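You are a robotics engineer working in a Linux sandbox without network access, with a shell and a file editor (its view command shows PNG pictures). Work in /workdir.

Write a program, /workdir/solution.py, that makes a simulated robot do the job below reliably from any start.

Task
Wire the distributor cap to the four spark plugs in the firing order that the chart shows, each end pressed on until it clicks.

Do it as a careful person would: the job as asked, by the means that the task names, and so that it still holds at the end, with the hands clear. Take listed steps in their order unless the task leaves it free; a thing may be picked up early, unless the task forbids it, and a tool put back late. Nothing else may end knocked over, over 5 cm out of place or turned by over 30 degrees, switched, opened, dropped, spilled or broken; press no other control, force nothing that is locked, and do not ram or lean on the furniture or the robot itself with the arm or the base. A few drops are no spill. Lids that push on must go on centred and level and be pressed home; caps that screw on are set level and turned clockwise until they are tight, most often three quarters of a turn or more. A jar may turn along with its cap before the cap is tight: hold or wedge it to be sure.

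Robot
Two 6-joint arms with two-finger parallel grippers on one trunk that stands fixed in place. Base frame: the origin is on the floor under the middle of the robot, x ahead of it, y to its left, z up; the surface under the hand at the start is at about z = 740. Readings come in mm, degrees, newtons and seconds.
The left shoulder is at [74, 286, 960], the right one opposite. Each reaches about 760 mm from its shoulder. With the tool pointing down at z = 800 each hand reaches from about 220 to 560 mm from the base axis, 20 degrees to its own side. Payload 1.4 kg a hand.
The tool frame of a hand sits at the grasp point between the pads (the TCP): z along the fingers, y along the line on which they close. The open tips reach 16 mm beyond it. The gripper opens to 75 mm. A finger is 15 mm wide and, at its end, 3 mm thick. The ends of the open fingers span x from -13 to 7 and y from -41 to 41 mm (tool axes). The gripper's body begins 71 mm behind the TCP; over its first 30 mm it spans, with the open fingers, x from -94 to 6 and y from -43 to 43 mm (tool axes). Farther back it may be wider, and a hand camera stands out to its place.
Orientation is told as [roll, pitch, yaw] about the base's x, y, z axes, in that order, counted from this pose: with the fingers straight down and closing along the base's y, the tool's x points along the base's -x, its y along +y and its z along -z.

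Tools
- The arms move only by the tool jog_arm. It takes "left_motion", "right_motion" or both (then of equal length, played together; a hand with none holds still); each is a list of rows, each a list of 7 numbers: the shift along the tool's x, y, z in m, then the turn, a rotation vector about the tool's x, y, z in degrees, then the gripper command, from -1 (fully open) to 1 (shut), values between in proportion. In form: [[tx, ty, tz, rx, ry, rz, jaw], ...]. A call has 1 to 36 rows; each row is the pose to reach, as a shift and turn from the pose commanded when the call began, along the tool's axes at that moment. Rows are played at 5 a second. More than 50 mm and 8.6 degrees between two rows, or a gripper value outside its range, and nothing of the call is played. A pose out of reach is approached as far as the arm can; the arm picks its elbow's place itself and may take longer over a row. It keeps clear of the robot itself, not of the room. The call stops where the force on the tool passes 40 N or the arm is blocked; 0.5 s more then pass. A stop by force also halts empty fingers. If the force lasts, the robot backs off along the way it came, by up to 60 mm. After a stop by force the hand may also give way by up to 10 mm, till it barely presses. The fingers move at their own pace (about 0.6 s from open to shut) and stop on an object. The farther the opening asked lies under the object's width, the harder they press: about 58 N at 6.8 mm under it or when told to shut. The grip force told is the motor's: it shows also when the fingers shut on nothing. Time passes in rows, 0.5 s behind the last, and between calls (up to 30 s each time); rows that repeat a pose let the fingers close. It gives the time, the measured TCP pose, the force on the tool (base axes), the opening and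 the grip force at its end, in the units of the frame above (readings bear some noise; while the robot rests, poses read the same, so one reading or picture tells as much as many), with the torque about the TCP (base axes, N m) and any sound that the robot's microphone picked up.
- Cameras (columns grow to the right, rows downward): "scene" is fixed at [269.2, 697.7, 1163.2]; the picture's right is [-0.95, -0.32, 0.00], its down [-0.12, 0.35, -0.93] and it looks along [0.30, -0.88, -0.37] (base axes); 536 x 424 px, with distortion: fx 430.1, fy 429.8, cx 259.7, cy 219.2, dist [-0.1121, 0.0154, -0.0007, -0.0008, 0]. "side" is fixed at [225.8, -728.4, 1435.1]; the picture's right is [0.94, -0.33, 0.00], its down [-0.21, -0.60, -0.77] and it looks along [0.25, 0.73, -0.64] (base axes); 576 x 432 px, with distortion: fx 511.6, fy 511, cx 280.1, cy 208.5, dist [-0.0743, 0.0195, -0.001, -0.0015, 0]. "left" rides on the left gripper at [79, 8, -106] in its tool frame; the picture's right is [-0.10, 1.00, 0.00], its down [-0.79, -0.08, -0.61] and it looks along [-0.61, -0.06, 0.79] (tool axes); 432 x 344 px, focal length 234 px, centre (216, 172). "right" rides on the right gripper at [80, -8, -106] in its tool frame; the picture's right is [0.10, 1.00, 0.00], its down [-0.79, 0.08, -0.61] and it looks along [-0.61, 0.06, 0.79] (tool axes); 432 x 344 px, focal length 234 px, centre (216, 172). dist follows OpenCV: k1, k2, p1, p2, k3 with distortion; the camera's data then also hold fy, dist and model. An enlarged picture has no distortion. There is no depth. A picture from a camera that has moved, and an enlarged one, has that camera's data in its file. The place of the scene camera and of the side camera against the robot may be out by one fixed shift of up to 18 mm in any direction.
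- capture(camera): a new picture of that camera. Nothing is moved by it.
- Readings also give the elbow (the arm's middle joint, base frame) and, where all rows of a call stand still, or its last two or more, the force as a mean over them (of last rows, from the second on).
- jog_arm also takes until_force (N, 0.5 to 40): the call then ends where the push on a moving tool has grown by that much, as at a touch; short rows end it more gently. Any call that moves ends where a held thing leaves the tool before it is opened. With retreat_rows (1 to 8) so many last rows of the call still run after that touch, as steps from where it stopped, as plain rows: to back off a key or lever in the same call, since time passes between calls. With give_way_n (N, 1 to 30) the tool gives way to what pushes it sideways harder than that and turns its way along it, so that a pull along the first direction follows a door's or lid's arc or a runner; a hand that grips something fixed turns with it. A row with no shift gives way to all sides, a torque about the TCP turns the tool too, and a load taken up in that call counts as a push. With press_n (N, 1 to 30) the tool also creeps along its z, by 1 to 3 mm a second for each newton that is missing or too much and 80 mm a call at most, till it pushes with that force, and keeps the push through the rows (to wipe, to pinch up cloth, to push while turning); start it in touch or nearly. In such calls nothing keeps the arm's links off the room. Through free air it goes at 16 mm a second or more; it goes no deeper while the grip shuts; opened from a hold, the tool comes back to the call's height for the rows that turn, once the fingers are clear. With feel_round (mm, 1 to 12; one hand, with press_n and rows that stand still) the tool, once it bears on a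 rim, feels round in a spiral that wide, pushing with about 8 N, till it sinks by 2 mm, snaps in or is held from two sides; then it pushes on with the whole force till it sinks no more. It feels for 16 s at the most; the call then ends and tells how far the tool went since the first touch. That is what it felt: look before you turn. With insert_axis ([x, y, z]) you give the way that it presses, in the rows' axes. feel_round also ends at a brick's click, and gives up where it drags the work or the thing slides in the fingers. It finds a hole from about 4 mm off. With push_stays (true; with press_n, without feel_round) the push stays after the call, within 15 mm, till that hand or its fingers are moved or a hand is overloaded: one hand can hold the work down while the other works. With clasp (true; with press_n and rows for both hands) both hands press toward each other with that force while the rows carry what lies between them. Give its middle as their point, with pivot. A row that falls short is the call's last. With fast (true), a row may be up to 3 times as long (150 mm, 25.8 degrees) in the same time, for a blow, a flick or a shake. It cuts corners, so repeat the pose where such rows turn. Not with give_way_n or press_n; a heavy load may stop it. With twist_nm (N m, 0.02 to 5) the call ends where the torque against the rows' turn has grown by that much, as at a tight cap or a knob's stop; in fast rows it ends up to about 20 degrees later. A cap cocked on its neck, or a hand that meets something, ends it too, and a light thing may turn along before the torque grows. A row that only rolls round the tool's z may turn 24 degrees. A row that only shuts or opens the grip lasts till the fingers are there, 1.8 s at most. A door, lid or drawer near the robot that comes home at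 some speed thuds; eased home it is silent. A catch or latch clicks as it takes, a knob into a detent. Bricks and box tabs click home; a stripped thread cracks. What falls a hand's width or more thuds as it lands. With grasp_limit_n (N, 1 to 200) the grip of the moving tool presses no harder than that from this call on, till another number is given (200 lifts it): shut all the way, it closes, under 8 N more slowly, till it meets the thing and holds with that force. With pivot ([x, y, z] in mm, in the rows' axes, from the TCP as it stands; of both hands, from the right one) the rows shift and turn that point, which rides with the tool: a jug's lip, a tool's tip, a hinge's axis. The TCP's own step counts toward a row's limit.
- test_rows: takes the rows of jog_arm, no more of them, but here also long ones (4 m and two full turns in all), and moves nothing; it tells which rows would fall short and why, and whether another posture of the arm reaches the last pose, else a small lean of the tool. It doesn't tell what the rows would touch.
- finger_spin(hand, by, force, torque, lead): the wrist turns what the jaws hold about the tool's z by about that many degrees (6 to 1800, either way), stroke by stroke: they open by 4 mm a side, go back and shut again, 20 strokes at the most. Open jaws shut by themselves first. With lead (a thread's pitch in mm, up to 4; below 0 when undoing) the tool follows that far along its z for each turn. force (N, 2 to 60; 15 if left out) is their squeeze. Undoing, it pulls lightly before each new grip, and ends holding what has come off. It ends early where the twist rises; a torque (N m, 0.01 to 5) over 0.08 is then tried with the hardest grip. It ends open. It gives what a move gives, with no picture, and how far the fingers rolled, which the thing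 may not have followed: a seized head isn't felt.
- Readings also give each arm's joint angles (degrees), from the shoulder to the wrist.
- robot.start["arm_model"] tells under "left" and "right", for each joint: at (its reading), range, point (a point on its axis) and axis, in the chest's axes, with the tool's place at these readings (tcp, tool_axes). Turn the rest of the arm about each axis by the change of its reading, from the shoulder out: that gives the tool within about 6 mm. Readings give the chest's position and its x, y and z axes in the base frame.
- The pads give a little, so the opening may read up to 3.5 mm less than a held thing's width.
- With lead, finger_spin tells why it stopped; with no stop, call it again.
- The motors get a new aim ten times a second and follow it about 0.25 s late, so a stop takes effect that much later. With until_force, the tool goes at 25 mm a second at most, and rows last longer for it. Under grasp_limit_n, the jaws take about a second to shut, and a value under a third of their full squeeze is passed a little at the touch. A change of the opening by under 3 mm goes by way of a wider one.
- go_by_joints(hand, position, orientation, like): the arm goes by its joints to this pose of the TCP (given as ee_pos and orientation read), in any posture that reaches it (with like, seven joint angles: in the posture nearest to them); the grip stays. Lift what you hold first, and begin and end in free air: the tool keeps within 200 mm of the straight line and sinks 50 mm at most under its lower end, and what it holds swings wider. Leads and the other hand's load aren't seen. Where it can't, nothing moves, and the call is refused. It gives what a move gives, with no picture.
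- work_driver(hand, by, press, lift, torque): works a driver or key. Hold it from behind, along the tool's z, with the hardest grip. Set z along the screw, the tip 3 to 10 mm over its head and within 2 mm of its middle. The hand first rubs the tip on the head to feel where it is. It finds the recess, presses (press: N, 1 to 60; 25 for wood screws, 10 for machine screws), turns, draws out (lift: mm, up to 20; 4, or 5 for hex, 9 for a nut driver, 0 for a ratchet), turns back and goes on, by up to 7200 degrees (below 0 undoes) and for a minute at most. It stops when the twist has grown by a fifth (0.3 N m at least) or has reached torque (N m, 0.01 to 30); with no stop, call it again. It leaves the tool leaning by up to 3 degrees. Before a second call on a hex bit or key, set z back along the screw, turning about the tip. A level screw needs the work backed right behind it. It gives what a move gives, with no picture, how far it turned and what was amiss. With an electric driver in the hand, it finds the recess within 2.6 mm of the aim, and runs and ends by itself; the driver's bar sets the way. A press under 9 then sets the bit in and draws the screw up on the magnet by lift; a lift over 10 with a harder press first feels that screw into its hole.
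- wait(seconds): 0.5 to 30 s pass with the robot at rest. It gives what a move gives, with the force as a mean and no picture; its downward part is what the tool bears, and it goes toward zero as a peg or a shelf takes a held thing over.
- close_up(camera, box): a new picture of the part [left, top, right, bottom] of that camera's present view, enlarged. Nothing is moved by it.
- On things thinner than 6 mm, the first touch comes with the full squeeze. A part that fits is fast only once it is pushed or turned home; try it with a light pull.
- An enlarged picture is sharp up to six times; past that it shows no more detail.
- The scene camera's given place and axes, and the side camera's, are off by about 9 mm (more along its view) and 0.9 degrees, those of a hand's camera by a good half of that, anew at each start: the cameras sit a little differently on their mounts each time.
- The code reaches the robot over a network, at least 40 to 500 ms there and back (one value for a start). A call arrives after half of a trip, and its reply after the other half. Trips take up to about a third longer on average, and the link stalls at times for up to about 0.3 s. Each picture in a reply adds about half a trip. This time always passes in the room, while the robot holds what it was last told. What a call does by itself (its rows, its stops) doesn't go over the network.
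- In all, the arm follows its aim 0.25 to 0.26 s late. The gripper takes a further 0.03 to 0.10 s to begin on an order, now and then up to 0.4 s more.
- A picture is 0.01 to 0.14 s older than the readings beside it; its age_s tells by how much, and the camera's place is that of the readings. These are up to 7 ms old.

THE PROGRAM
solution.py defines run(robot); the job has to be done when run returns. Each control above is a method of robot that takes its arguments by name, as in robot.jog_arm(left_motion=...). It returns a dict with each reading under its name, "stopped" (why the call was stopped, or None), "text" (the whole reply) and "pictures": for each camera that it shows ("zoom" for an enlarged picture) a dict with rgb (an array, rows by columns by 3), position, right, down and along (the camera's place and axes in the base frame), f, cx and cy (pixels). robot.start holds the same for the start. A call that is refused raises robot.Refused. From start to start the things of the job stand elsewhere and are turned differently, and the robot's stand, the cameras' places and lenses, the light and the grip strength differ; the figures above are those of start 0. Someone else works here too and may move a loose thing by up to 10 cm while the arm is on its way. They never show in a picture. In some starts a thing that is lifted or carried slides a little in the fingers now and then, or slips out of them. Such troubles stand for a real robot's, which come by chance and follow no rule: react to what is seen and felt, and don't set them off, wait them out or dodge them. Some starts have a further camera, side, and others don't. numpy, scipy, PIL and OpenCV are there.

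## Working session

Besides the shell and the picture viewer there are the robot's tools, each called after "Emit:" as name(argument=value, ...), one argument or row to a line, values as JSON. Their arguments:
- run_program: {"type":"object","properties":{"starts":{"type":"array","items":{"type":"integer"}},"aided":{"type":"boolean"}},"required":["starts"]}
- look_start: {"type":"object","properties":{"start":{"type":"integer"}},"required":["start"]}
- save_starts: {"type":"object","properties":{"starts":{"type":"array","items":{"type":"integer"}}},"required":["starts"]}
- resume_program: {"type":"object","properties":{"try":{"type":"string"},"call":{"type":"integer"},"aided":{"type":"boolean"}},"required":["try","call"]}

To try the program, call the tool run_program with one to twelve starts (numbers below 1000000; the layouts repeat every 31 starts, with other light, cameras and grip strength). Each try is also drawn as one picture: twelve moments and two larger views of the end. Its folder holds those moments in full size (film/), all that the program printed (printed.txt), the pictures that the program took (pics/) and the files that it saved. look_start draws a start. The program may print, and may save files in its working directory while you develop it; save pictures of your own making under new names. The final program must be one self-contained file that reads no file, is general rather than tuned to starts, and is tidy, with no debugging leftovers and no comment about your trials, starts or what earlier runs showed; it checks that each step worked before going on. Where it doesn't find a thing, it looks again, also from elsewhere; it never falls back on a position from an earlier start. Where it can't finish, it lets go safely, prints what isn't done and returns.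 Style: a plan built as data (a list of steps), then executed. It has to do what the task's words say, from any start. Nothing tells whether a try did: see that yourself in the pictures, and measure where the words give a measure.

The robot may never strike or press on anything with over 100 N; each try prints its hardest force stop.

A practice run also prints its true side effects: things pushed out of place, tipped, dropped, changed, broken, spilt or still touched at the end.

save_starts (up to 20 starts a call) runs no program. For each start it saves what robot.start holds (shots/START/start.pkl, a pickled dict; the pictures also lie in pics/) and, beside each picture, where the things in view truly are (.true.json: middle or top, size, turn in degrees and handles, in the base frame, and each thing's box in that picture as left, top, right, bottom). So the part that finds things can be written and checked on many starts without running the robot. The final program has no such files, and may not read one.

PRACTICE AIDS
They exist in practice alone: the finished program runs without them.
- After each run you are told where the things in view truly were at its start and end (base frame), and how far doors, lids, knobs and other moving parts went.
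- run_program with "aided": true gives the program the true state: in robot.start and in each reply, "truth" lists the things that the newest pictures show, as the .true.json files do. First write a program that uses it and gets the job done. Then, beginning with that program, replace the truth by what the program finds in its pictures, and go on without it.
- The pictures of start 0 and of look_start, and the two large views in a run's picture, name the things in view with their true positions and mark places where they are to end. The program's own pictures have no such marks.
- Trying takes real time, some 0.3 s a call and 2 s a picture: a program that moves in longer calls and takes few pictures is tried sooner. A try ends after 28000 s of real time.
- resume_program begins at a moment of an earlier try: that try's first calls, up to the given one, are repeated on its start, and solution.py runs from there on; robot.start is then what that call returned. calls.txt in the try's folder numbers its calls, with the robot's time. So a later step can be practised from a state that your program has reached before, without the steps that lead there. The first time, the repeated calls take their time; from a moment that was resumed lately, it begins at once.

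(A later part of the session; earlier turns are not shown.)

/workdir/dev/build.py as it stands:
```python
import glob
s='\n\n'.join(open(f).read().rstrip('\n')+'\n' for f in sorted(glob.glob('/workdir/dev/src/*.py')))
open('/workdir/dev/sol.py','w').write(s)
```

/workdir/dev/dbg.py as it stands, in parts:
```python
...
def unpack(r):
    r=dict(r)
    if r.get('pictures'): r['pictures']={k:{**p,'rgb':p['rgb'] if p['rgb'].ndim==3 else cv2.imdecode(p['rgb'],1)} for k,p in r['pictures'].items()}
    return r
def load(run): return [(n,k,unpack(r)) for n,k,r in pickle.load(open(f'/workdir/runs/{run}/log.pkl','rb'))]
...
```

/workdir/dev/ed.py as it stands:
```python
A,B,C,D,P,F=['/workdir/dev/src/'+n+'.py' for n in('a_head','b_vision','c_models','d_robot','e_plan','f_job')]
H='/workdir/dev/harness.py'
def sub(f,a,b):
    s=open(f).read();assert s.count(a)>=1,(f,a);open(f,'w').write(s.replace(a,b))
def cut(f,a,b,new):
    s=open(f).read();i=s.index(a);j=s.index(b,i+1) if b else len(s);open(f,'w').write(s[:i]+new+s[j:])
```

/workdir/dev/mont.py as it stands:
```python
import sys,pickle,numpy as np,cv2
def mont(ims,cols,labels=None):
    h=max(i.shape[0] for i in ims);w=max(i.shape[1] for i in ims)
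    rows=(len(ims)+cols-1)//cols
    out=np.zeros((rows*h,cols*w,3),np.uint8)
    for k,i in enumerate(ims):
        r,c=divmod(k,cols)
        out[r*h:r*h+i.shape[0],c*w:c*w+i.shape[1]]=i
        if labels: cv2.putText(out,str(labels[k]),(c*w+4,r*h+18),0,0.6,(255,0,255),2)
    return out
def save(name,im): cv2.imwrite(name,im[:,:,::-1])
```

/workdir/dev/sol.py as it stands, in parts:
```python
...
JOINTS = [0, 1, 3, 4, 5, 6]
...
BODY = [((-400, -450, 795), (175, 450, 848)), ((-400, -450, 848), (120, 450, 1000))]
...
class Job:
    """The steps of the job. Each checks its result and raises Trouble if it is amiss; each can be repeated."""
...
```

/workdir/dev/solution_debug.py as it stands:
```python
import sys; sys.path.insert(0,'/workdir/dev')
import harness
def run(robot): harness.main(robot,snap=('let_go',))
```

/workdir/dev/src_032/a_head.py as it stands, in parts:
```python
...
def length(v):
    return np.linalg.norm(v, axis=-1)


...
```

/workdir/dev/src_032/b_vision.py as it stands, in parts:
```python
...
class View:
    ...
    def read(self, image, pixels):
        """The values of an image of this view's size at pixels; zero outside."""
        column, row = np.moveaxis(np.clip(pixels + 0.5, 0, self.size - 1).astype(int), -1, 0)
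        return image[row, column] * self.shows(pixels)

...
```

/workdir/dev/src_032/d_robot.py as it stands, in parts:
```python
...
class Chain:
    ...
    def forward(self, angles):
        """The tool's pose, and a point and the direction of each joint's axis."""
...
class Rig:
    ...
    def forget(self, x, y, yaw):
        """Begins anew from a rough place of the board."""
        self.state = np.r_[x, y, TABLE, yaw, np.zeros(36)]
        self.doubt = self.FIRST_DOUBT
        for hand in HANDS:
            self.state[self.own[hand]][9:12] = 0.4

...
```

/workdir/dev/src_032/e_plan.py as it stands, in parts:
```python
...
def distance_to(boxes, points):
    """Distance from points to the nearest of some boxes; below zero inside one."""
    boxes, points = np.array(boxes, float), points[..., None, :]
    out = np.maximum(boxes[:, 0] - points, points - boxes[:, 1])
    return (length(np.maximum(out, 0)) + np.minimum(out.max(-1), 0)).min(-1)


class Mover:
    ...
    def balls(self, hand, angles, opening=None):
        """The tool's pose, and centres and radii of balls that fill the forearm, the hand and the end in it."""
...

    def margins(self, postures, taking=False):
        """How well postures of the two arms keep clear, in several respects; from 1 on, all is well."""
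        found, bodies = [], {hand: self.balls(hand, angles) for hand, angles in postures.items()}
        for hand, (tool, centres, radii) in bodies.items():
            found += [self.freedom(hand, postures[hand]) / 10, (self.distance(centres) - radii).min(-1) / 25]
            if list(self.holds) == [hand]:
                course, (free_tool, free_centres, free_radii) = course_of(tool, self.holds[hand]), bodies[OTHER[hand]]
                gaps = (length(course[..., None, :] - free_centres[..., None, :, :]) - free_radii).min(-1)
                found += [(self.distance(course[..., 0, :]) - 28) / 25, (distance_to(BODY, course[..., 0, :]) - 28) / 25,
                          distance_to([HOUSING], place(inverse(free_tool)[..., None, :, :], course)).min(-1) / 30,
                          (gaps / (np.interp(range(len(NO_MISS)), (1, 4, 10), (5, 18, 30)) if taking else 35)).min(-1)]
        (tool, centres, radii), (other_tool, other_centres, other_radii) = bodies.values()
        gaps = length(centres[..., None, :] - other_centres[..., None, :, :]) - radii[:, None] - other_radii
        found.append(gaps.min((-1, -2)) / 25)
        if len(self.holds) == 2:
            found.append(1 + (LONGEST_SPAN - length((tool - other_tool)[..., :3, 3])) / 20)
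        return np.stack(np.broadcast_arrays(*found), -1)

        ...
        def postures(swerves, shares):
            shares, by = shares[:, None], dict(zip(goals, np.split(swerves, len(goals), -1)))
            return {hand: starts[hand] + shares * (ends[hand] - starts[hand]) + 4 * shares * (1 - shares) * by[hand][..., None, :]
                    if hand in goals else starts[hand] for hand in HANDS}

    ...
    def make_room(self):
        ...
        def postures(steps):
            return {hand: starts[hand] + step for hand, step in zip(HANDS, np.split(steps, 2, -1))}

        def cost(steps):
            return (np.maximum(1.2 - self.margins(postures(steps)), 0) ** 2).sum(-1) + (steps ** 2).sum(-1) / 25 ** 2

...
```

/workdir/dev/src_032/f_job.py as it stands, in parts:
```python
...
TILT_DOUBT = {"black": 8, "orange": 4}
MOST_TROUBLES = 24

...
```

```bash
cd /workdir/dev; export OMP_NUM_THREADS=1; python3 - <<'E'
from ed import *
sub(P,"def margins(self, postures, taking=False):","def margins(self, postures, taking=False, spacing=25):")
sub(P,"found.append(gaps.min((-1, -2)) / 25)","found.append(gaps.min((-1, -2)) / spacing)")
sub(P,"return (np.maximum(1.2 - self.margins(postures(steps)), 0) ** 2).sum(-1) + (steps ** 2).sum(-1) / 25 ** 2",
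      "return (np.maximum(1.2 - self.margins(postures(steps), spacing=80), 0) ** 2).sum(-1) + (steps ** 2).sum(-1) / 40 ** 2")
sub(F,"MOST_TROUBLES = 24","MOST_TROUBLES = 36")
E
python3 build.py; time python3 fake.py 0 | tail -3; cp solution_debug.py ../solution.py
```

```text
[1, 3, 4] left orange 554 -61
  grip 0.0
   {'orange': np.int64(-22), 'black': np.int64(84)} {'right': array([15.8, 17.2, 18.6]), 'left': array([57.7, 49.4, 55.5])} [(array([  0.,   0., -19.]), np.float64(340.6290770893212)), (array([  0.,  -0., -19.]), np.float64(83.54008049013278))]
real	0m37.282s
user	0m35.239s
sys	0m1.802s
```

Emit:
run_program(
  starts=[167,177,183,179,180,172,178,168],
  aided=true,
)

```text
start 167: the program ran to its end; ended at 827 s after 403 calls; force stops 0; side effects: none; picture: runs/033_start167/film.png
truly, at the start (base frame, mm): ignition lead middle [430.0, 209.0, 745.0]; black lead end middle [328.0, 222.0, 748.0], turned -84.0 degrees; orange lead end middle [333.0, 175.0, 749.0], turned -84.0 degrees; ignition lead middle [416.0, 107.0, 745.0]; black lead end middle [316.0, 95.0, 748.0], turned -70.0 degrees; orange lead end middle [323.0, 69.0, 749.0], turned -80.0 degrees; ignition lead middle [395.0, -168.0, 775.0]; black lead end middle [307.0, -130.0, 749.0], turned -67.0 degrees; orange lead end middle [325.0, -174.0, 749.0], turned -68.0 degrees; ignition lead middle [576.0, -367.0, 745.0]; black lead end middle [476.0, -341.0, 748.0], turned -91.0 degrees; orange lead end middle [476.0, -388.0, 749.0], turned -91.0 degrees
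truly, at the end (base frame, mm): ignition lead middle [451.0, -39.0, 940.0]; black lead end middle [528.0, -87.0, 883.0], turned 170.0 degrees; orange lead end middle [418.0, 12.0, 824.0], turned -115.0 degrees; ignition lead middle [480.0, -75.0, 941.0]; black lead end middle [574.0, -88.0, 883.0], turned 66.0 degrees; orange lead end middle [417.0, -39.0, 824.0], turned -112.0 degrees; ignition lead middle [475.0, -112.0, 920.0]; black lead end middle [529.0, -42.0, 883.0], turned -86.0 degrees; orange lead end middle [418.0, -91.0, 824.0], turned -64.0 degrees; ignition lead middle [490.0, -101.0, 938.0]; black lead end middle [574.0, -43.0, 883.0], turned -95.0 degrees; orange lead end middle [419.0, -143.0, 824.0], turned -56.0 degrees
share 3: the orange end is not seen well from close by
share 3: the orange end is not seen well from close by
share 3: the hanging orange end did not come between the fingers
carry 3: the arm would meet the other arm
line_up 4 orange: the orange end sits badly between the fingers
All four leads are on.

start 177: the program ran to its end; ended at 1118 s after 567 calls; force stops 0; side effects: none; picture: runs/033_start177/film.png
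truly, at the start (base frame, mm): ignition lead middle [449.0, 232.0, 745.0]; black lead end middle [349.0, 255.0, 748.0], turned -89.0 degrees; orange lead end middle [350.0, 207.0, 749.0], turned -89.0 degrees; ignition lead middle [372.0, 156.0, 745.0]; black lead end middle [274.0, 126.0, 748.0], turned -59.0 degrees; orange lead end middle [299.0, 85.0, 749.0], turned -59.0 degrees; ignition lead middle [347.0, -166.0, 783.0]; black lead end middle [279.0, -98.0, 749.0], turned -95.0 degrees; orange lead end middle [275.0, -145.0, 749.0], turned -95.0 degrees; ignition lead middle [408.0, -309.0, 745.0]; black lead end middle [305.0, -319.0, 748.0], turned -71.0 degrees; orange lead end middle [321.0, -364.0, 749.0], turned -71.0 degrees
truly, at the end (base frame, mm): ignition lead middle [443.0, -108.0, 939.0]; black lead end middle [524.0, -42.0, 883.0], turned -170.0 degrees; orange lead end middle [367.0, -143.0, 824.0], turned -100.0 degrees; ignition lead middle [406.0, -41.0, 941.0]; black lead end middle [478.0, -88.0, 883.0], turned -153.0 degrees; orange lead end middle [368.0, 12.0, 824.0], turned -123.0 degrees; ignition lead middle [336.0, 88.0, 766.0]; black lead end middle [270.0, 16.0, 749.0], turned 1.0 degrees; orange lead end middle [310.0, 10.0, 749.0], turned 4.0 degrees; ignition lead middle [419.0, -84.0, 943.0]; black lead end middle [479.0, -42.0, 883.0], turned -91.0 degrees; orange lead end middle [367.0, -91.0, 824.0], turned -41.0 degrees
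share 4: there is no room to take the hanging end
share 4: the hanging black end was not seen
share 4: there is no room to take the hanging end
share 4: the hanging orange end did not come between the fingers
share 4: the hanging orange end did not come between the fingers
share 4: a second lead came along, so both were laid down
line_up 2 orange: the orange end sits badly between the fingers
share 2: the hanging orange end did not come between the fingers
share 2: the hanging orange end did not come between the fingers
pick_up 2: the arm would meet the robot's body
pick_up 2: the arm would meet the robot's body
pick_up 2: the arm would meet the robot's body
pick_up 2: the arm would meet the robot's body
pick_up 2: the arm would meet the robot's body
pick_up 2: the arm would meet the robot's body
pick_up 2: the arm would meet the robot's body
pick_up 2: the arm would meet the robot's body
pick_up 2: the arm would meet the robot's body
pick_up 2: the arm would meet the robot's body
pick_up 2: the arm would meet the robot's body
pick_up 2: the arm would meet the robot's body
pick_up 2: the arm would meet the robot's body
pick_up 2: the arm would meet the robot's body
pick_up 2: the arm would meet the robot's body
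pick_up 2: the arm would meet the robot's body
pick_up 2: the arm would meet the robot's body
pick_up 2: the arm would meet the robot's body
pick_up 2: the arm would meet the robot's body
pick_up 2: the arm would meet the robot's body
pick_up 2: the arm would meet the robot's body
pick_up 2: the arm would meet the robot's body
pick_up 2: the arm would meet the robot's body
pick_up 2: the arm would meet the robot's body
pick_up 2: the arm would meet the robot's body
pick_up 2: the arm would meet the robot's body
pick_up 2: the arm would meet the robot's body
pick_up 2: the arm would meet the robot's body
pick_up 2: the arm would meet the robot's body
pick_up 2: the arm would meet the robot's body
pick_up 2: the arm would meet the robot's body
pick_up 2: the arm would meet the robot's body
pick_up 2: the arm would meet the robot's body
pick_up 2: the arm would meet the robot's body
Not wired: cylinder 2

start 183: the program ran to its end; ended at 541 s after 328 calls; force stops 0; side effects: none; picture: runs/033_start183/film.png
truly, at the start (base frame, mm): ignition lead middle [528.0, 194.0, 745.0]; black lead end middle [431.0, 228.0, 748.0], turned -96.0 degrees; orange lead end middle [427.0, 180.0, 749.0], turned -96.0 degrees; ignition lead middle [462.0, 133.0, 745.0]; black lead end middle [359.0, 137.0, 748.0], turned -79.0 degrees; orange lead end middle [369.0, 90.0, 749.0], turned -79.0 degrees; ignition lead middle [402.0, -142.0, 777.0]; black lead end middle [308.0, -155.0, 748.0], turned -67.0 degrees; orange lead end middle [326.0, -199.0, 749.0], turned -68.0 degrees; ignition lead middle [461.0, -266.0, 745.0]; black lead end middle [357.0, -267.0, 748.0], turned -75.0 degrees; orange lead end middle [373.0, -319.0, 749.0], turned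 -73.0 degrees
truly, at the end (base frame, mm): ignition lead middle [479.0, -72.0, 942.0]; black lead end middle [574.0, -88.0, 883.0], turned -179.0 degrees; orange lead end middle [417.0, -39.0, 824.0], turned -112.0 degrees; ignition lead middle [458.0, -38.0, 942.0]; black lead end middle [529.0, -88.0, 883.0], turned -159.0 degrees; orange lead end middle [418.0, 13.0, 824.0], turned -117.0 degrees; ignition lead middle [456.0, -26.0, 927.0]; black lead end middle [529.0, -42.0, 883.0], turned -77.0 degrees; orange lead end middle [418.0, -90.0, 824.0], turned 149.0 degrees; ignition lead middle [490.0, -103.0, 939.0]; black lead end middle [574.0, -43.0, 883.0], turned -93.0 degrees; orange lead end middle [418.0, -143.0, 824.0], turned -69.0 degrees
share 3: the right hand does not hold the orange end
share 3: the right hand does not hold the orange end
All four leads are on.

start 179: the program ran to its end; ended at 598 s after 332 calls; force stops 0; side effects: none; picture: runs/033_start179/film.png
truly, at the start (base frame, mm): ignition lead middle [424.0, 272.0, 745.0]; black lead end middle [328.0, 233.0, 748.0], turned -54.0 degrees; orange lead end middle [357.0, 194.0, 749.0], turned -54.0 degrees; ignition lead middle [413.0, 55.0, 770.0]; black lead end middle [329.0, 101.0, 750.0], turned -108.0 degrees; orange lead end middle [317.0, 49.0, 749.0], turned -109.0 degrees; ignition lead middle [428.0, -313.0, 745.0]; black lead end middle [348.0, -248.0, 748.0], turned -115.0 degrees; orange lead end middle [327.0, -291.0, 749.0], turned -116.0 degrees; ignition lead middle [596.0, -286.0, 745.0]; black lead end middle [495.0, -308.0, 750.0], turned -63.0 degrees; orange lead end middle [518.0, -354.0, 749.0], turned -63.0 degrees
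truly, at the end (base frame, mm): ignition lead middle [488.0, -105.0, 940.0]; black lead end middle [574.0, -43.0, 883.0], turned -149.0 degrees; orange lead end middle [419.0, -142.0, 824.0], turned -133.0 degrees; ignition lead middle [490.0, -1.0, 913.0]; black lead end middle [528.0, -87.0, 883.0], turned -156.0 degrees; orange lead end middle [417.0, 13.0, 824.0], turned 145.0 degrees; ignition lead middle [467.0, -84.0, 944.0]; black lead end middle [528.0, -42.0, 883.0], turned -103.0 degrees; orange lead end middle [418.0, -91.0, 824.0], turned -70.0 degrees; ignition lead middle [493.0, -47.0, 938.0]; black lead end middle [574.0, -88.0, 883.0], turned -9.0 degrees; orange lead end middle [419.0, -39.0, 824.0], turned 29.0 degrees
share 1: the hanging orange end did not come between the fingers
pick_up 4: stopped in row 1 (left hand): the held thing left the tool; the commanded pose is now the measured one
All four leads are on.

start 180: the program ran to its end; ended at 571 s after 283 calls; force stops 0; side effects: none; picture: runs/033_start180/film.png
truly, at the start (base frame, mm): ignition lead middle [506.0, 142.0, 745.0]; black lead end middle [409.0, 176.0, 748.0], turned -96.0 degrees; orange lead end middle [404.0, 128.0, 749.0], turned -96.0 degrees; ignition lead middle [358.0, -32.0, 771.0]; black lead end middle [291.0, 41.0, 749.0], turned -119.0 degrees; orange lead end middle [268.0, -2.0, 749.0], turned -121.0 degrees; ignition lead middle [371.0, -264.0, 745.0]; black lead end middle [264.0, -262.0, 748.0], turned -63.0 degrees; orange lead end middle [286.0, -304.0, 749.0], turned -63.0 degrees; ignition lead middle [474.0, -372.0, 745.0]; black lead end middle [372.0, -385.0, 748.0], turned -69.0 degrees; orange lead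 end middle [389.0, -430.0, 749.0], turned -70.0 degrees
truly, at the end (base frame, mm): ignition lead middle [434.0, -118.0, 943.0]; black lead end middle [524.0, -138.0, 883.0], turned -147.0 degrees; orange lead end middle [368.0, -90.0, 824.0], turned -130.0 degrees; ignition lead middle [416.0, -63.0, 940.0]; black lead end middle [478.0, -138.0, 883.0], turned -162.0 degrees; orange lead end middle [367.0, -38.0, 824.0], turned 143.0 degrees; ignition lead middle [452.0, -171.0, 928.0]; black lead end middle [524.0, -93.0, 883.0], turned -84.0 degrees; orange lead end middle [368.0, -193.0, 824.0], turned -33.0 degrees; ignition lead middle [420.0, -135.0, 942.0]; black lead end middle [479.0, -92.0, 883.0], turned -105.0 degrees; orange lead end middle [368.0, -141.0, 824.0], turned -34.0 degrees
All four leads are on.

start 172: the program ran to its end; ended at 540 s after 297 calls; force stops 0; side effects: none; picture: runs/033_start172/film.png
truly, at the start (base frame, mm): ignition lead middle [484.0, 244.0, 745.0]; black lead end middle [381.0, 244.0, 748.0], turned -77.0 degrees; orange lead end middle [393.0, 198.0, 749.0], turned -77.0 degrees; ignition lead middle [600.0, 158.0, 745.0]; black lead end middle [497.0, 168.0, 748.0], turned -82.0 degrees; orange lead end middle [504.0, 121.0, 749.0], turned -82.0 degrees; ignition lead middle [417.0, -185.0, 758.0]; black lead end middle [316.0, -162.0, 749.0], turned -62.0 degrees; orange lead end middle [339.0, -204.0, 749.0], turned -62.0 degrees; ignition lead middle [475.0, -365.0, 745.0]; black lead end middle [380.0, -325.0, 748.0], turned -99.0 degrees; orange lead end middle [372.0, -372.0, 749.0], turned -100.0 degrees
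truly, at the end (base frame, mm): ignition lead middle [454.0, -39.0, 941.0]; black lead end middle [528.0, -87.0, 883.0], turned 180.0 degrees; orange lead end middle [418.0, 12.0, 824.0], turned -116.0 degrees; ignition lead middle [484.0, -62.0, 943.0]; black lead end middle [575.0, -88.0, 883.0], turned -147.0 degrees; orange lead end middle [417.0, -39.0, 824.0], turned -179.0 degrees; ignition lead middle [474.0, -114.0, 920.0]; black lead end middle [529.0, -42.0, 883.0], turned -73.0 degrees; orange lead end middle [417.0, -91.0, 824.0], turned -68.0 degrees; ignition lead middle [490.0, -102.0, 939.0]; black lead end middle [574.0, -43.0, 883.0], turned -109.0 degrees; orange lead end middle [418.0, -143.0, 824.0], turned -58.0 degrees
All four leads are on.

start 178: the program ran to its end; ended at 430 s after 266 calls; force stops 0; side effects: none; picture: runs/033_start178/film.png
truly, at the start (base frame, mm): ignition lead middle [434.0, 147.0, 745.0]; black lead end middle [333.0, 127.0, 748.0], turned -65.0 degrees; orange lead end middle [354.0, 84.0, 749.0], turned -66.0 degrees; ignition lead middle [377.0, -29.0, 760.0]; black lead end middle [288.0, -26.0, 749.0], turned -92.0 degrees; orange lead end middle [286.0, -74.0, 749.0], turned -91.0 degrees; ignition lead middle [349.0, -377.0, 745.0]; black lead end middle [269.0, -317.0, 748.0], turned -117.0 degrees; orange lead end middle [247.0, -359.0, 749.0], turned -118.0 degrees; ignition lead middle [516.0, -447.0, 745.0]; black lead end middle [415.0, -427.0, 748.0], turned -87.0 degrees; orange lead end middle [417.0, -475.0, 749.0], turned -88.0 degrees
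truly, at the end (base frame, mm): ignition lead middle [403.0, -137.0, 938.0]; black lead end middle [478.0, -188.0, 883.0], turned -166.0 degrees; orange lead end middle [368.0, -88.0, 824.0], turned -117.0 degrees; ignition lead middle [441.0, -187.0, 930.0]; black lead end middle [524.0, -143.0, 883.0], turned 173.0 degrees; orange lead end middle [367.0, -243.0, 824.0], turned 140.0 degrees; ignition lead middle [413.0, -171.0, 942.0]; black lead end middle [478.0, -142.0, 883.0], turned -98.0 degrees; orange lead end middle [368.0, -191.0, 824.0], turned -40.0 degrees; ignition lead middle [428.0, -162.0, 939.0]; black lead end middle [524.0, -188.0, 883.0], turned -8.0 degrees; orange lead end middle [368.0, -139.0, 824.0], turned 43.0 degrees
All four leads are on.

start 168: the program ran to its end; ended at 508 s after 290 calls; force stops 0; side effects: none; picture: runs/033_start168/film.png
truly, at the start (base frame, mm): ignition lead middle [436.0, 295.0, 743.0]; black lead end middle [340.0, 257.0, 749.0], turned -54.0 degrees; orange lead end middle [368.0, 218.0, 749.0], turned -55.0 degrees; ignition lead middle [385.0, 63.0, 750.0]; black lead end middle [303.0, 102.0, 749.0], turned -116.0 degrees; orange lead end middle [281.0, 59.0, 749.0], turned -115.0 degrees; ignition lead middle [388.0, -277.0, 745.0]; black lead end middle [305.0, -235.0, 748.0], turned -119.0 degrees; orange lead end middle [282.0, -277.0, 749.0], turned -118.0 degrees; ignition lead middle [516.0, -322.0, 745.0]; black lead end middle [413.0, -315.0, 748.0], turned -80.0 degrees; orange lead end middle [421.0, -362.0, 749.0], turned -81.0 degrees
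truly, at the end (base frame, mm): ignition lead middle [434.0, -71.0, 942.0]; black lead end middle [525.0, -88.0, 883.0], turned -151.0 degrees; orange lead end middle [368.0, -39.0, 824.0], turned -118.0 degrees; ignition lead middle [425.0, -30.0, 938.0]; black lead end middle [478.0, -88.0, 883.0], turned -178.0 degrees; orange lead end middle [368.0, 13.0, 824.0], turned 141.0 degrees; ignition lead middle [419.0, -59.0, 945.0]; black lead end middle [478.0, -42.0, 883.0], turned -122.0 degrees; orange lead end middle [368.0, -91.0, 824.0], turned -39.0 degrees; ignition lead middle [444.0, -106.0, 937.0]; black lead end middle [524.0, -43.0, 883.0], turned -108.0 degrees; orange lead end middle [368.0, -142.0, 824.0], turned -39.0 degrees
share 2: the hanging black end was not seen
All four leads are on.
```

```bash
cd /workdir; grep -n "TROUBLE\|== \|make_room\|!!\|chose" runs/033_start177/notes.txt | cut -c1-220 | sed -n 30,140p
```

```text
158:[131]   !! None | heard snap | w 15.1 16.6
161:[134] == let_go (3,) t 239.4
162:[139] == pick_up (4,) t 247.6
172:[145]   chose right orange [-230.9  -80.     5.4] heading -8 cost 18.1
179:[157] == share (4,) t 284.8
220:[172] TROUBLE share (4,) there is no room to take the hanging end
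221:[172] == recover (Trouble('there is no room to take the hanging end'),) t 343.8
222:[175] == pick_up (4,) t 357.8
223:[175] == share (4,) t 357.8
233:[180] TROUBLE share (4,) the hanging black end was not seen
234:[180] == recover (Trouble('the hanging black end was not seen'),) t 366.8
235:[183] == pick_up (4,) t 377.1
236:[183] == share (4,) t 377.1
265:[193] TROUBLE share (4,) there is no room to take the hanging end
266:[193] == recover (Trouble('there is no room to take the hanging end'),) t 409.2
267:[196] == pick_up (4,) t 424.9
268:[196] == share (4,) t 424.9
342:[243] TROUBLE share (4,) the hanging orange end did not come between the fingers
343:[243] == recover (Trouble('the hanging orange end did not come between the fingers'),) t 542.9
345:[246] == pick_up (4,) t 555.3
346:[246] == share (4,) t 555.3
388:[269] TROUBLE share (4,) the hanging orange end did not come between the fingers
389:[269] == recover (Trouble('the hanging orange end did not come between the fingers'),) t 610.7
391:[272] == pick_up (4,) t 621.6
392:[272] == share (4,) t 621.6
411:[287] TROUBLE share (4,) a second lead came along, so both were laid down
412:[287] == recover (Trouble('a second lead came along, so both were laid down'),) t 665.5
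413:[288] == pick_up (4,) t 667.0
422:[294]   chose left black [-156.5  317.5    5.6] heading -1 cost 0.0
428:[304] == share (4,) t 691.6
446:[316] == carry (4,) t 716.8
448:[320] == line_up (4, 'black') t 727.9
452:[322] == line_up (4, 'orange') t 727.9
456:[324] == enter (4, 'black') t 727.9
462:[329] == enter (4, 'orange') t 739.1
468:[333] == press (4, 'black') t 745.5
472:[334]   !! stopped in row 6 (left hand): the arm was blocked; the commanded pose is now the measured one | heard snap | w 15.6 16.6
474:[336]   !! stopped in row 8 (left hand): the arm was blocked; the commanded pose is now the measured one | heard None | w 15.6 16.6
476:[337] == press (4, 'orange') t 753.5
480:[338]   !! None | heard snap | w 15.6 16.6
483:[341] == let_go (4,) t 761.4
484:[346] == pick_up (2,) t 769.6
494:[352]   chose left orange [-172.9  203.5    7.3] heading -28 cost 1.5
500:[364] == share (2,) t 799.0
529:[388] == carry (2,) t 841.5
531:[392] == line_up (2, 'black') t 854.5
535:[394] == line_up (2, 'orange') t 854.5
539:[396] TROUBLE line_up (2, 'orange') the orange end sits badly between the fingers
540:[396] == recover (Trouble('the orange end sits badly between the fingers'),) t 854.5
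541:[400] == pick_up (2,) t 865.3
542:[400] == share (2,) t 865.3
557:[415] TROUBLE share (2,) the hanging orange end did not come between the fingers
558:[415] == recover (Trouble('the hanging orange end did not come between the fingers'),) t 896.6
559:[418] == pick_up (2,) t 904.5
560:[418] == share (2,) t 904.5
569:[423] TROUBLE share (2,) the hanging orange end did not come between the fingers
570:[423] == recover (Trouble('the hanging orange end did not come between the fingers'),) t 913.2
571:[425]   !! short ('1', "the arm would meet the robot's body", '6.0') {'left_motion': 12}
572:[425] TROUBLE recover (Trouble('the hanging orange end did not come between the fingers'),) the arm would meet the robot's body
573:[425] == recover (Blocked("the arm would meet the robot's body"),) t 920.2
575:[427]   make_room [0.8, 6.6, 1.0, 2.0, 1.4, 3.6, 8.5, 4.8, 7.0] -> [1.2, 6.7, 1.2, 2.0, 1.3, 3.7, 8.4, 4.7, 6.9]
576:[429]   !! short ('2', "the arm would meet the robot's body", '11.0') {'left_motion': 12}
577:[429] TROUBLE recover (Blocked("the arm would meet the robot's body"),) the arm would meet the robot's body
578:[429] == recover (Blocked("the arm would meet the robot's body"),) t 926.0
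580:[431]   make_room [1.3, 7.3, 1.2, 2.0, 1.3, 3.7, 8.5, 4.8, 6.9] -> [1.3, 7.3, 1.2, 2.0, 1.3, 3.7, 8.4, 4.8, 6.9]
581:[433]   !! short ('1', "the arm would meet the robot's body", '7.0') {'left_motion': 12}
582:[433] TROUBLE recover (Blocked("the arm would meet the robot's body"),) the arm would meet the robot's body
583:[433] == recover (Blocked("the arm would meet the robot's body"),) t 931.7
585:[435]   make_room [1.4, 7.5, 1.2, 2.0, 1.3, 3.7, 8.4, 4.8, 6.9] -> [1.4, 7.5, 1.2, 2.0, 1.3, 3.7, 8.4, 4.8, 6.9]
586:[437]   !! short ('1', "the arm would meet the robot's body", '10.0') {'left_motion': 11}
587:[437] TROUBLE recover (Blocked("the arm would meet the robot's body"),) the arm would meet the robot's body
588:[437] == recover (Blocked("the arm would meet the robot's body"),) t 937.4
590:[439]   make_room [1.4, 7.5, 1.2, 2.0, 1.3, 3.7, 8.4, 4.8, 6.9] -> [1.4, 7.5, 1.2, 2.0, 1.3, 3.7, 8.4, 4.8, 6.9]
591:[441]   !! short ('1', "the arm would meet the robot's body", '10.0') {'left_motion': 11}
592:[441] TROUBLE recover (Blocked("the arm would meet the robot's body"),) the arm would meet the robot's body
593:[441] == recover (Blocked("the arm would meet the robot's body"),) t 943.1
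595:[443]   make_room [1.4, 7.5, 1.2, 2.0, 1.3, 3.7, 8.4, 4.8, 6.8] -> [1.4, 7.5, 1.2, 2.0, 1.3, 3.7, 8.4, 4.8, 6.8]
596:[445]   !! short ('1', "the arm would meet the robot's body", '10.0') {'left_motion': 11}
597:[445] TROUBLE recover (Blocked("the arm would meet the robot's body"),) the arm would meet the robot's body
598:[445] == recover (Blocked("the arm would meet the robot's body"),) t 948.8
600:[447]   make_room [1.4, 7.5, 1.2, 2.0, 1.3, 3.7, 8.4, 4.8, 6.8] -> [1.4, 7.5, 1.2, 2.0, 1.3, 3.7, 8.4, 4.8, 6.8]
601:[449]   !! short ('1', "the arm would meet the robot's body", '9.0') {'left_motion': 11}
602:[449] TROUBLE recover (Blocked("the arm would meet the robot's body"),) the arm would meet the robot's body
603:[449] == recover (Blocked("the arm would meet the robot's body"),) t 954.4
605:[451]   make_room [1.4, 7.5, 1.2, 2.0, 1.3, 3.7, 8.4, 4.8, 6.8] -> [1.4, 7.5, 1.2, 2.0, 1.3, 3.7, 8.4, 4.8, 6.8]
606:[453]   !! short ('1', "the arm would meet the robot's body", '10.0') {'left_motion': 11}
607:[453] TROUBLE recover (Blocked("the arm would meet the robot's body"),) the arm would meet the robot's body
608:[453] == recover (Blocked("the arm would meet the robot's body"),) t 960.1
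610:[455]   make_room [1.4, 7.5, 1.2, 2.0, 1.3, 3.7, 8.4, 4.8, 6.8] -> [1.4, 7.5, 1.2, 2.0, 1.3, 3.7, 8.4, 4.8, 6.8]
611:[457]   !! short ('1', "the arm would meet the robot's body", '9.0') {'left_motion': 11}
612:[457] TROUBLE recover (Blocked("the arm would meet the robot's body"),) the arm would meet the robot's body
613:[457] == recover (Blocked("the arm would meet the robot's body"),) t 965.8
615:[459]   make_room [1.4, 7.5, 1.2, 2.0, 1.3, 3.7, 8.4, 4.8, 6.8] -> [1.4, 7.5, 1.2, 2.0, 1.3, 3.7, 8.4, 4.8, 6.8]
616:[461]   !! short ('1', "the arm would meet the robot's body", '10.0') {'left_motion': 11}
617:[461] TROUBLE recover (Blocked("the arm would meet the robot's body"),) the arm would meet the robot's body
618:[461] == recover (Blocked("the arm would meet the robot's body"),) t 971.5
620:[463]   make_room [1.4, 7.5, 1.2, 2.0, 1.3, 3.7, 8.4, 4.8, 6.8] -> [1.5, 7.5, 1.2, 2.0, 1.3, 3.7, 8.4, 4.8, 6.8]
621:[464]   !! short ('1', "the arm would meet the robot's body", '16.0') {'left_motion': 3}
622:[465]   !! short ('1', "the arm would meet the robot's body", '10.0') {'left_motion': 11}
623:[465] TROUBLE recover (Blocked("the arm would meet the robot's body"),) the arm would meet the robot's body
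624:[465] == recover (Blocked("the arm would meet the robot's body"),) t 977.2
626:[467]   make_room [1.5, 7.5, 1.2, 2.0, 1.3, 3.7, 8.4, 4.8, 6.8] -> [1.5, 7.5, 1.2, 2.0, 1.3, 3.7, 8.4, 4.8, 6.8]
627:[468]   !! short ('1', "the arm would meet the robot's body", '14.0') {'left_motion': 3}
628:[469]   !! short ('1', "the arm would meet the robot's body", '9.0') {'left_motion': 11}
629:[469] TROUBLE recover (Blocked("the arm would meet the robot's body"),) the arm would meet the robot's body
630:[469] == recover (Blocked("the arm would meet the robot's body"),) t 982.8
632:[471]   make_room [1.5, 7.5, 1.2, 2.0, 1.3, 3.7, 8.4, 4.8, 6.8] -> [1.5, 7.5, 1.2, 2.0, 1.3, 3.7, 8.4, 4.8, 6.8]
633:[472]   !! short ('1', "the arm would meet the robot's body", '15.0') {'left_motion': 3}
634:[473]   !! short ('1', "the arm would meet the robot's body", '10.0') {'left_motion': 11}
635:[473] TROUBLE recover (Blocked("the arm would meet the robot's body"),) the arm would meet the robot's body
636:[473] == recover (Blocked("the arm would meet the robot's body"),) t 988.4
```

View /workdir/runs/033_start177/film.png

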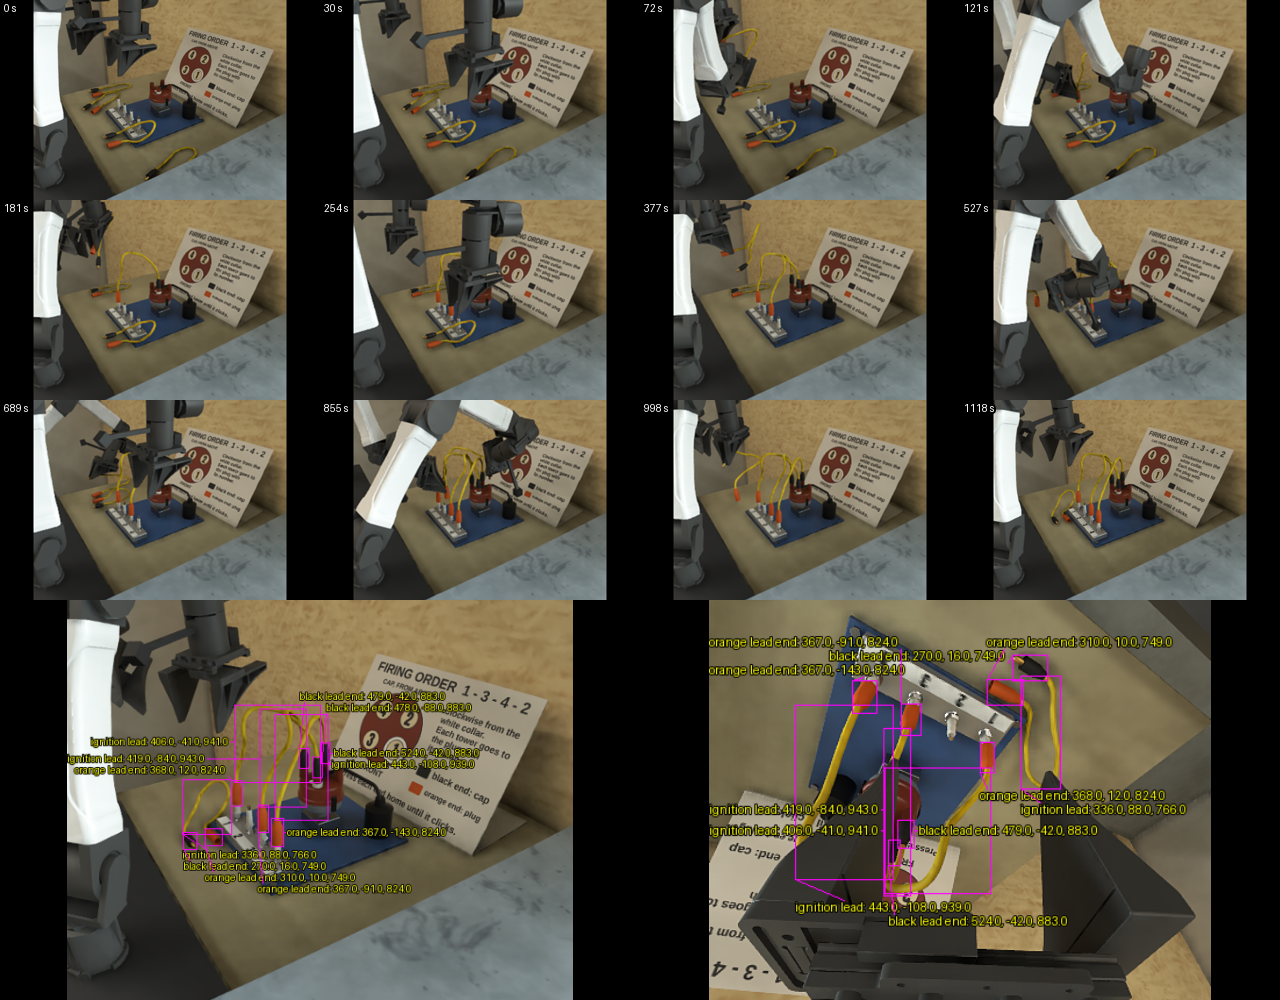

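```bash
cd /workdir/dev; cat calls.py; python3 calls.py 033_start177 415-437 left; cat t56.py; sed -n 535,572p ../runs/033_start177/notes.txt | cut -c1-250
```

```text
import sys;sys.path.insert(0,'/workdir/dev')
import pickle,re
L=pickle.load(open(f'/workdir/runs/{sys.argv[1]}/log.pkl','rb'));a,b=map(int,sys.argv[2].split('-'));hs=sys.argv[3:] or ['left','right']
for i in range(a,b+1):
    n,k,r=L[i]
    if n!='jog_arm':continue
    print(i,{x[0]:len(y) for x,y in k.items()},*[f"{h[0]} {[round(v) for v in r[h+'_joint angles']]} {[round(v) for v in r[h+'_ee_pos']]} F{[round(v) for v in r[h+'_force']]}" for h in hs],[l[:1]+l[l.find('(row'):] for l in r['text'].split('\n') if 'out of reach' in l],(r['stopped'] or '')[:70])
416 {'l': 5} l [44, -28, 0, 164, -20, 96, 10] [287, 95, 913] F[2, 0, 1] [] 
417 {'l': 12} l [-2, 1, 0, 97, 85, 90, 1] [280, 307, 1011] F[-1, 0, -1] [] 
418 {'r': 3} l [-2, 1, 0, 97, 85, 90, 1] [280, 307, 1012] F[-2, 0, -1] [] 
419 {'r': 5} l [-2, 1, 0, 97, 85, 90, 1] [280, 307, 1012] F[-2, 1, -1] [] 
420 {'r': 15, 'l': 15} l [6, -29, 0, 164, -9, 39, 4] [267, 144, 920] F[2, 1, 0] [] 
424 {'l': 5} l [-16, -35, 0, 155, 37, 22, -30] [233, 199, 946] F[-1, -2, -1] [] 
425 {'l': 12} l [-16, -34, 0, 154, 38, 22, -31] [234, 200, 948] F[0, 0, 0] ["l(row 1: the arm would meet the robot's body; short by 6.0 mm and 6.0 degrees)"] 
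426 {'l': 3} l [-16, -35, 0, 154, 37, 22, -31] [237, 200, 950] F[-1, 0, -2] [] 
427 {'r': 3} l [-16, -35, 0, 154, 37, 22, -31] [237, 200, 950] F[0, 2, 0] [] 
428 {'l': 2} l [-16, -35, 0, 154, 37, 22, -31] [237, 200, 950] F[0, 1, -1] [] 
429 {'l': 12} l [-15, -32, 0, 149, 41, 28, -28] [243, 207, 953] F[0, -1, -1] ["l(row 2: the arm would meet the robot's body; short by 11.0 mm and 8.0 degrees)"] 
430 {'l': 3} l [-15, -32, 0, 149, 41, 28, -28] [243, 207, 953] F[0, -1, -1] [] 
431 {'r': 3} l [-15, -32, 0, 149, 41, 28, -28] [243, 207, 953] F[-2, -1, 0] [] 
432 {'l': 2} l [-15, -32, 0, 149, 41, 28, -28] [243, 207, 953] F[-1, 0, -1] [] 
433 {'l': 12} l [-15, -31, 0, 148, 42, 29, -29] [244, 209, 954] F[1, 0, -1] ["l(row 1: the arm would meet the robot's body; short by 7.0 mm and 5.0 degrees)"] 
434 {'l': 3} l [-15, -31, 0, 148, 42, 29, -29] [244, 209, 954] F[0, 0, -1] [] 
435 {'r': 3} l [-15, -31, 0, 148, 42, 29, -29] [244, 209, 954] F[0, -1, -2] [] 
436 {'l': 2} l [-15, -31, 0, 148, 42, 29, -29] [244, 209, 954] F[0, 0, 0] [] 
437 {'l': 11} l [-15, -31, 0, 148, 42, 29, -29] [244, 209, 954] F[0, 0, -1] ["l(row 1: the arm would meet the robot's body; short by 10.0 mm and 7.0 degrees)"] 
from dbg import *
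import glob
class R: pass
seen=0
for d in sorted(glob.glob('/workdir/runs/02[4-9]_start*')+glob.glob('/workdir/runs/03[1-9]_start*')):
    try:N=open(d+'/notes.txt').read()
    except:continue
    ks=[int(k) for k in re.findall(r"\[(\d+)\]   !! short \('\d+', 'the arm would meet the other arm",N)]
    if not ks:continue
    L=pickle.load(open(d+'/log.pkl','rb'));r=R();r.start=unpack(L[0][2]);job=Job(r);job.rig.forget(500,-100,0);last=-9
    for k in ks:
        if k-last>4:
            q={h:np.array(L[k][2][h+'_joint angles'])[JOINTS] for h in HANDS}
            (t,c,ra),(t2,c2,rb)=[job.mover.balls(h,q[h],L[k][2][h+'_width']) for h in HANDS]
            g=length(c[:,None]-c2)-ra[:,None]-rb;i,j=np.unravel_index(g.argmin(),g.shape)
            print(d[14:],k,round(g.min()),i,j,q['left'].round().astype(int),q['right'].round().astype(int),'elbows',round(length(np.subtract(L[k][2]['left_elbow'],L[k][2]['right_elbow']))))
        last=k
[394] == line_up (2, 'orange') t 854.5
[396]   sight left Shape True 0.56 [-0.2  0.9 -0.7 -0.1  0.3  0.1]
[396]   locate line_up 0.52 step [ 1.3  0.3 -9.2 -1.3  3.7  0. ] at [371.5 -51.2 866.9] axis [0.06, -0.0, 1.0]
[396]   held [ 6.6  0.3 11.2] slant 74 tip [ 5.7 -4.1 21.6] true ([374.0, -47.0, 866.0], 0) bearing -32
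[396] TROUBLE line_up (2, 'orange') the orange end sits badly between the fingers
[396] == recover (Trouble('the orange end sits badly between the fingers'),) t 854.5
[400] == pick_up (2,) t 865.3
[400] == share (2,) t 865.3
[404]   minimise [-204.   61.  288.   45.   45.  -85.   67.] cost 291.6 -> 0.18 0.8s
[404]   minimise [ 2. -4. -3. -2. -1.  1.] cost 11.32 -> 0.01 1.1s
[409]   expect [323.6  67.5 940. ] [0.24, 0.36, 0.9] true [('b', [297.0, -1.0, 1025.0], 41)]
[409]   locate find_hanging_end 0.78 step [-5.3 -0.4 -1.7 -1.3 -2.7  0. ] at [314.6  58.9 882.2] axis [-0.21, 0.33, 0.92]
[409]   locate find_hanging_end 0.32 step [ 2.1 -0.3 -0.2  1.3 -1.4 -0. ] at [352.4  93.8 821.2] axis [0.02, 0.49, 0.87]
[409]   found [314.6  58.9 882.2] [0.02, 0.13, 0.99]
[409]   minimise [-206.   69.  290.   44.   38. -100.   65.] cost 222.47 -> 0.32 0.7s
[409]   minimise [-204.   61.  288.   45.   45.  -86.   60.] cost 222.47 -> 0.35 0.6s
[411]   locate look_closely 0.74 step [ -5.6 -10.9   0.2  -1.2   0.3  -0. ] at [324.2  51.3 883.3] axis [-0.0, 0.14, 0.99]
[411]   minimise [-204.   61.  288.   45.   45.  -82.   60.] cost 1.59 -> 1.57 0.6s
[413]   locate look_closely 0.82 step [-1.8 -3.3  1.9 -2.1  1.1 -0. ] at [327.4  49.6 885.4] axis [-0.04, 0.16, 0.99]
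[413]   minimise [-204.   61.  288.   45.   45.  -80.   58.] cost 8.24 -> 5.84 0.6s
[415]   locate look_closely 0.7 step [-20.9 -25.9  -6.8  -1.9  -0.2  -0. ] at [356.6  32.6 882.5] axis [-0.07, 0.16, 0.99]
[415]   minimise [-204.   61.  288.   45.   45. -105.   63.] cost 162.57 -> 150.64 0.6s
[415] TROUBLE share (2,) the hanging orange end did not come between the fingers
[415] == recover (Trouble('the hanging orange end did not come between the fingers'),) t 896.6
[418] == pick_up (2,) t 904.5
[418] == share (2,) t 904.5
[418]   minimise [-246.   46.  253.   54.   27.  -81.   67.] cost 23497.04 -> 1.18 0.8s
[423]   expect [304.1  43.6 885. ] [0.37, 0.29, 0.88] true [('b', [255.0, -18.0, 989.0], 50)]
[423]   locate find_hanging_end 0.73 step [-27.6  12.5  -0.1  -0.6  -0.6  -0. ] at [299.6  14.1 826.5] axis [0.29, -0.24, 0.93]
[423]   locate find_hanging_end 0.8 step [-2.7 -0.2  4.7  1.9 -2.3 -0. ] at [312.1  43.4 803.9] axis [0.17, 0.43, 0.89]
[423]   tri [291.8  28.3 830.5] [0.02, 0.23, 0.97] tilt 13 miss 21.8
[423]   found [291.8  28.3 830.5] [0.02, 0.23, 0.97]
[423]   minimise [-251.   41.  251.   55.   21. -102.   65.] cost 10695.53 -> 1.27 0.6s
[423]   minimise [-246.   46.  253.   54.   27.  -97.   66.] cost 10695.53 -> 73.4 0.6s
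[423] TROUBLE share (2,) the hanging orange end did not come between the fingers
[423] == recover (Trouble('the hanging orange end did not come between the fingers'),) t 913.2
[425]   !! short ('1', "the arm would meet the robot's body", '6.0') {'left_motion': 12}
[425] TROUBLE recover (Trouble('the hanging orange end did not come between the fingers'),) the arm would meet the robot's body
```

```bash
cd /workdir/dev; export OMP_NUM_THREADS=1; cat > t57.py <<'E'
from dbg import *
import glob
class R: pass
for d in sorted(glob.glob('/workdir/runs/02[2-9]_start*')+glob.glob('/workdir/runs/03[1-9]_start*')):
    try:N=open(d+'/notes.txt').read()
    except:continue
    ks=[(int(k),h) for k,h in re.findall(r"\[(\d+)\]   !! short \('\d+', \"the arm would meet the robot's body.*?\{'(\w+)_motion': \d+\}",N)]
    if not ks:continue
    L=pickle.load(open(d+'/log.pkl','rb'));r=R();r.start=unpack(L[0][2]);job=Job(r);job.rig.forget(500,-100,0);last=-9
    for k,h in ks:
        if k-last>4:
            q=np.array(L[k][2][h+'_joint angles'])[JOINTS]
            t,c,ra=job.mover.balls(h,q,L[k][2][h+'_width'])
            _,J,_=job.rig.chains[h].forward(q)
            up=J[1]+np.linspace(0,1,12)[:,None]*(J[2]-J[1])
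            g=length(c[4:,None]-up)-ra[4:,None];i,j=np.unravel_index(g.argmin(),g.shape)
            b=distance_to(BODY,c)[4:]-ra[4:]
            print(d[14:],k,h,'upper',round(g.min()),i+4,j,'body',round(b.min()),b.argmin()+4,c[b.argmin()+4].round(),q.round().astype(int),t[:3,3].round(),t[:3,2].round(2))
        last=k
print(J.round());print(job.rig.chains[h].limits)
E
python3 t57.py 2>&1 | tail -40
```

```text
022_start1 237 left upper 258 25 6 body 82 27 [275.  44. 814.] [ 52  28 130 -34 104   6] [376. -42. 824.] [ 0.7 -0.5 -0.5]
022_start1 289 left upper 265 25 7 body 65 27 [258.  18. 814.] [ 56  29 126 -28 120  17] [377. -40. 825.] [ 0.8 -0.3 -0.5]
022_start1 345 left upper 266 25 7 body 65 27 [258.  18. 816.] [ 56  29 125 -26 120  16] [377. -41. 825.] [ 0.8 -0.3 -0.5]
022_start1 385 left upper 266 25 7 body 65 27 [258.  17. 817.] [ 56  29 125 -25 119  17] [376. -41. 826.] [ 0.8 -0.3 -0.5]
022_start1 422 left upper 263 25 6 body 64 27 [257.  17. 810.] [ 56  29 127 -31 120  17] [375. -40. 824.] [ 0.8 -0.3 -0.5]
022_start1 465 left upper 267 25 7 body 65 27 [258.  17. 817.] [ 56  29 125 -25 119  17] [377. -40. 826.] [ 0.8 -0.3 -0.5]
022_start1 853 left upper 264 25 6 body 70 27 [263.  26. 815.] [ 55  28 127 -29 116  13] [377. -41. 825.] [ 0.8 -0.3 -0.5]
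022_start1 945 left upper 261 25 6 body 68 27 [261.  24. 812.] [ 55  29 128 -33 116  14] [376. -42. 825.] [ 0.8 -0.4 -0.5]
023_start11 261 left upper 191 25 4 body 22 25 [201.  73. 907.] [ 58  35 153 -86 100   6] [300. -42. 827.] [ 0.7 -0.7 -0.2]
023_start13 65 left upper 222 25 4 body 67 27 [260.  96. 804.] [ 46  22 145 -46 101   7] [365.  17. 819.] [ 0.7 -0.5 -0.5]
023_start6 294 left upper 237 25 8 body 41 25 [233. -12. 908.] [ 61  44 132 -82 102   5] [ 338. -138.  856.] [ 0.7 -0.8 -0.1]
024_start55 58 left upper 153 25 0 body 12 27 [187. 110. 876.] [ 52 -13 162 -37 108  21] [300.  51. 911.] [ 0.8 -0.5 -0.4]
025_start42 238 left upper 188 25 4 body 18 25 [200.  72. 903.] [ 58  38 153 -91 101   6] [304. -44. 831.] [ 0.7 -0.7 -0.2]
025_start56 81 left upper 146 25 0 body 9 27 [182. 110. 874.] [ 52 -13 164 -44  96  16] [277.  29. 917.] [ 0.7 -0.7 -0.3]
027_start100 228 left upper 217 25 3 body 34 27 [227.  71. 805.] [ 55  22 146 -49  95   5] [309. -32. 824.] [ 0.6 -0.7 -0.5]
028_start102 457 left upper 191 25 5 body 24 25 [200.  64. 909.] [ 59  37 152 -92 103  -3] [312. -49. 844.] [ 0.7 -0.7 -0.1]
028_start96 98 left upper 201 25 3 body 77 22 [273.  71. 869.] [ 39  21 151 -51  69 -13] [323.  19. 812.] [ 0.4 -0.8 -0.5]
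029_start136 253 right upper 155 25 2 body 10 27 [187. -94. 874.] [ 38   6 165 -73  61  35] [271.  -7. 928.] [ 0.4  0.9 -0.1]
029_start146 72 left upper 226 25 4 body 58 27 [251.  84. 800.] [ 49  24 143 -44 110  13] [367.  22. 813.] [ 0.8 -0.4 -0.5]
029_start146 398 right upper 159 25 3 body 9 27 [183. -51. 874.] [ 51  10 163 -86  62  22] [221.  45. 956.] [0.2 1.  0.1]
031_start136 269 right upper 168 25 2 body 11 27 [177. -79. 877.] [ 40   8 161 -68  62  40] [265.  11. 918.] [ 0.3  0.9 -0.2]
033_start168 279 left upper 256 25 6 body 52 27 [245.  20. 806.] [ 57  28 131 -34 121  19] [364. -36. 822.] [ 0.8 -0.3 -0.5]
033_start177 72 left upper 218 25 4 body 65 27 [258.  96. 795.] [ 47  24 146 -51 104   9] [367.  24. 814.] [ 0.8 -0.4 -0.5]
033_start177 425 left upper 61 27 0 body 8 27 [146. 295. 920.] [-16 -34 154  38  22 -31] [234. 200. 947.] [ 0.4 -0.8 -0.3]
[[  60.  300.  919.]
 [  79.  306.  960.]
 [ -64.  264. 1178.]
 [ 169.  332. 1108.]
 [ 231.  350. 1054.]
 [ 210.  310. 1027.]]
[[-148.   173. ]
 [ -88.   118. ]
 [  28.8  175. ]
 [ -88.    88. ]
 [   2.   178. ]
 [-118.   118. ]]
```

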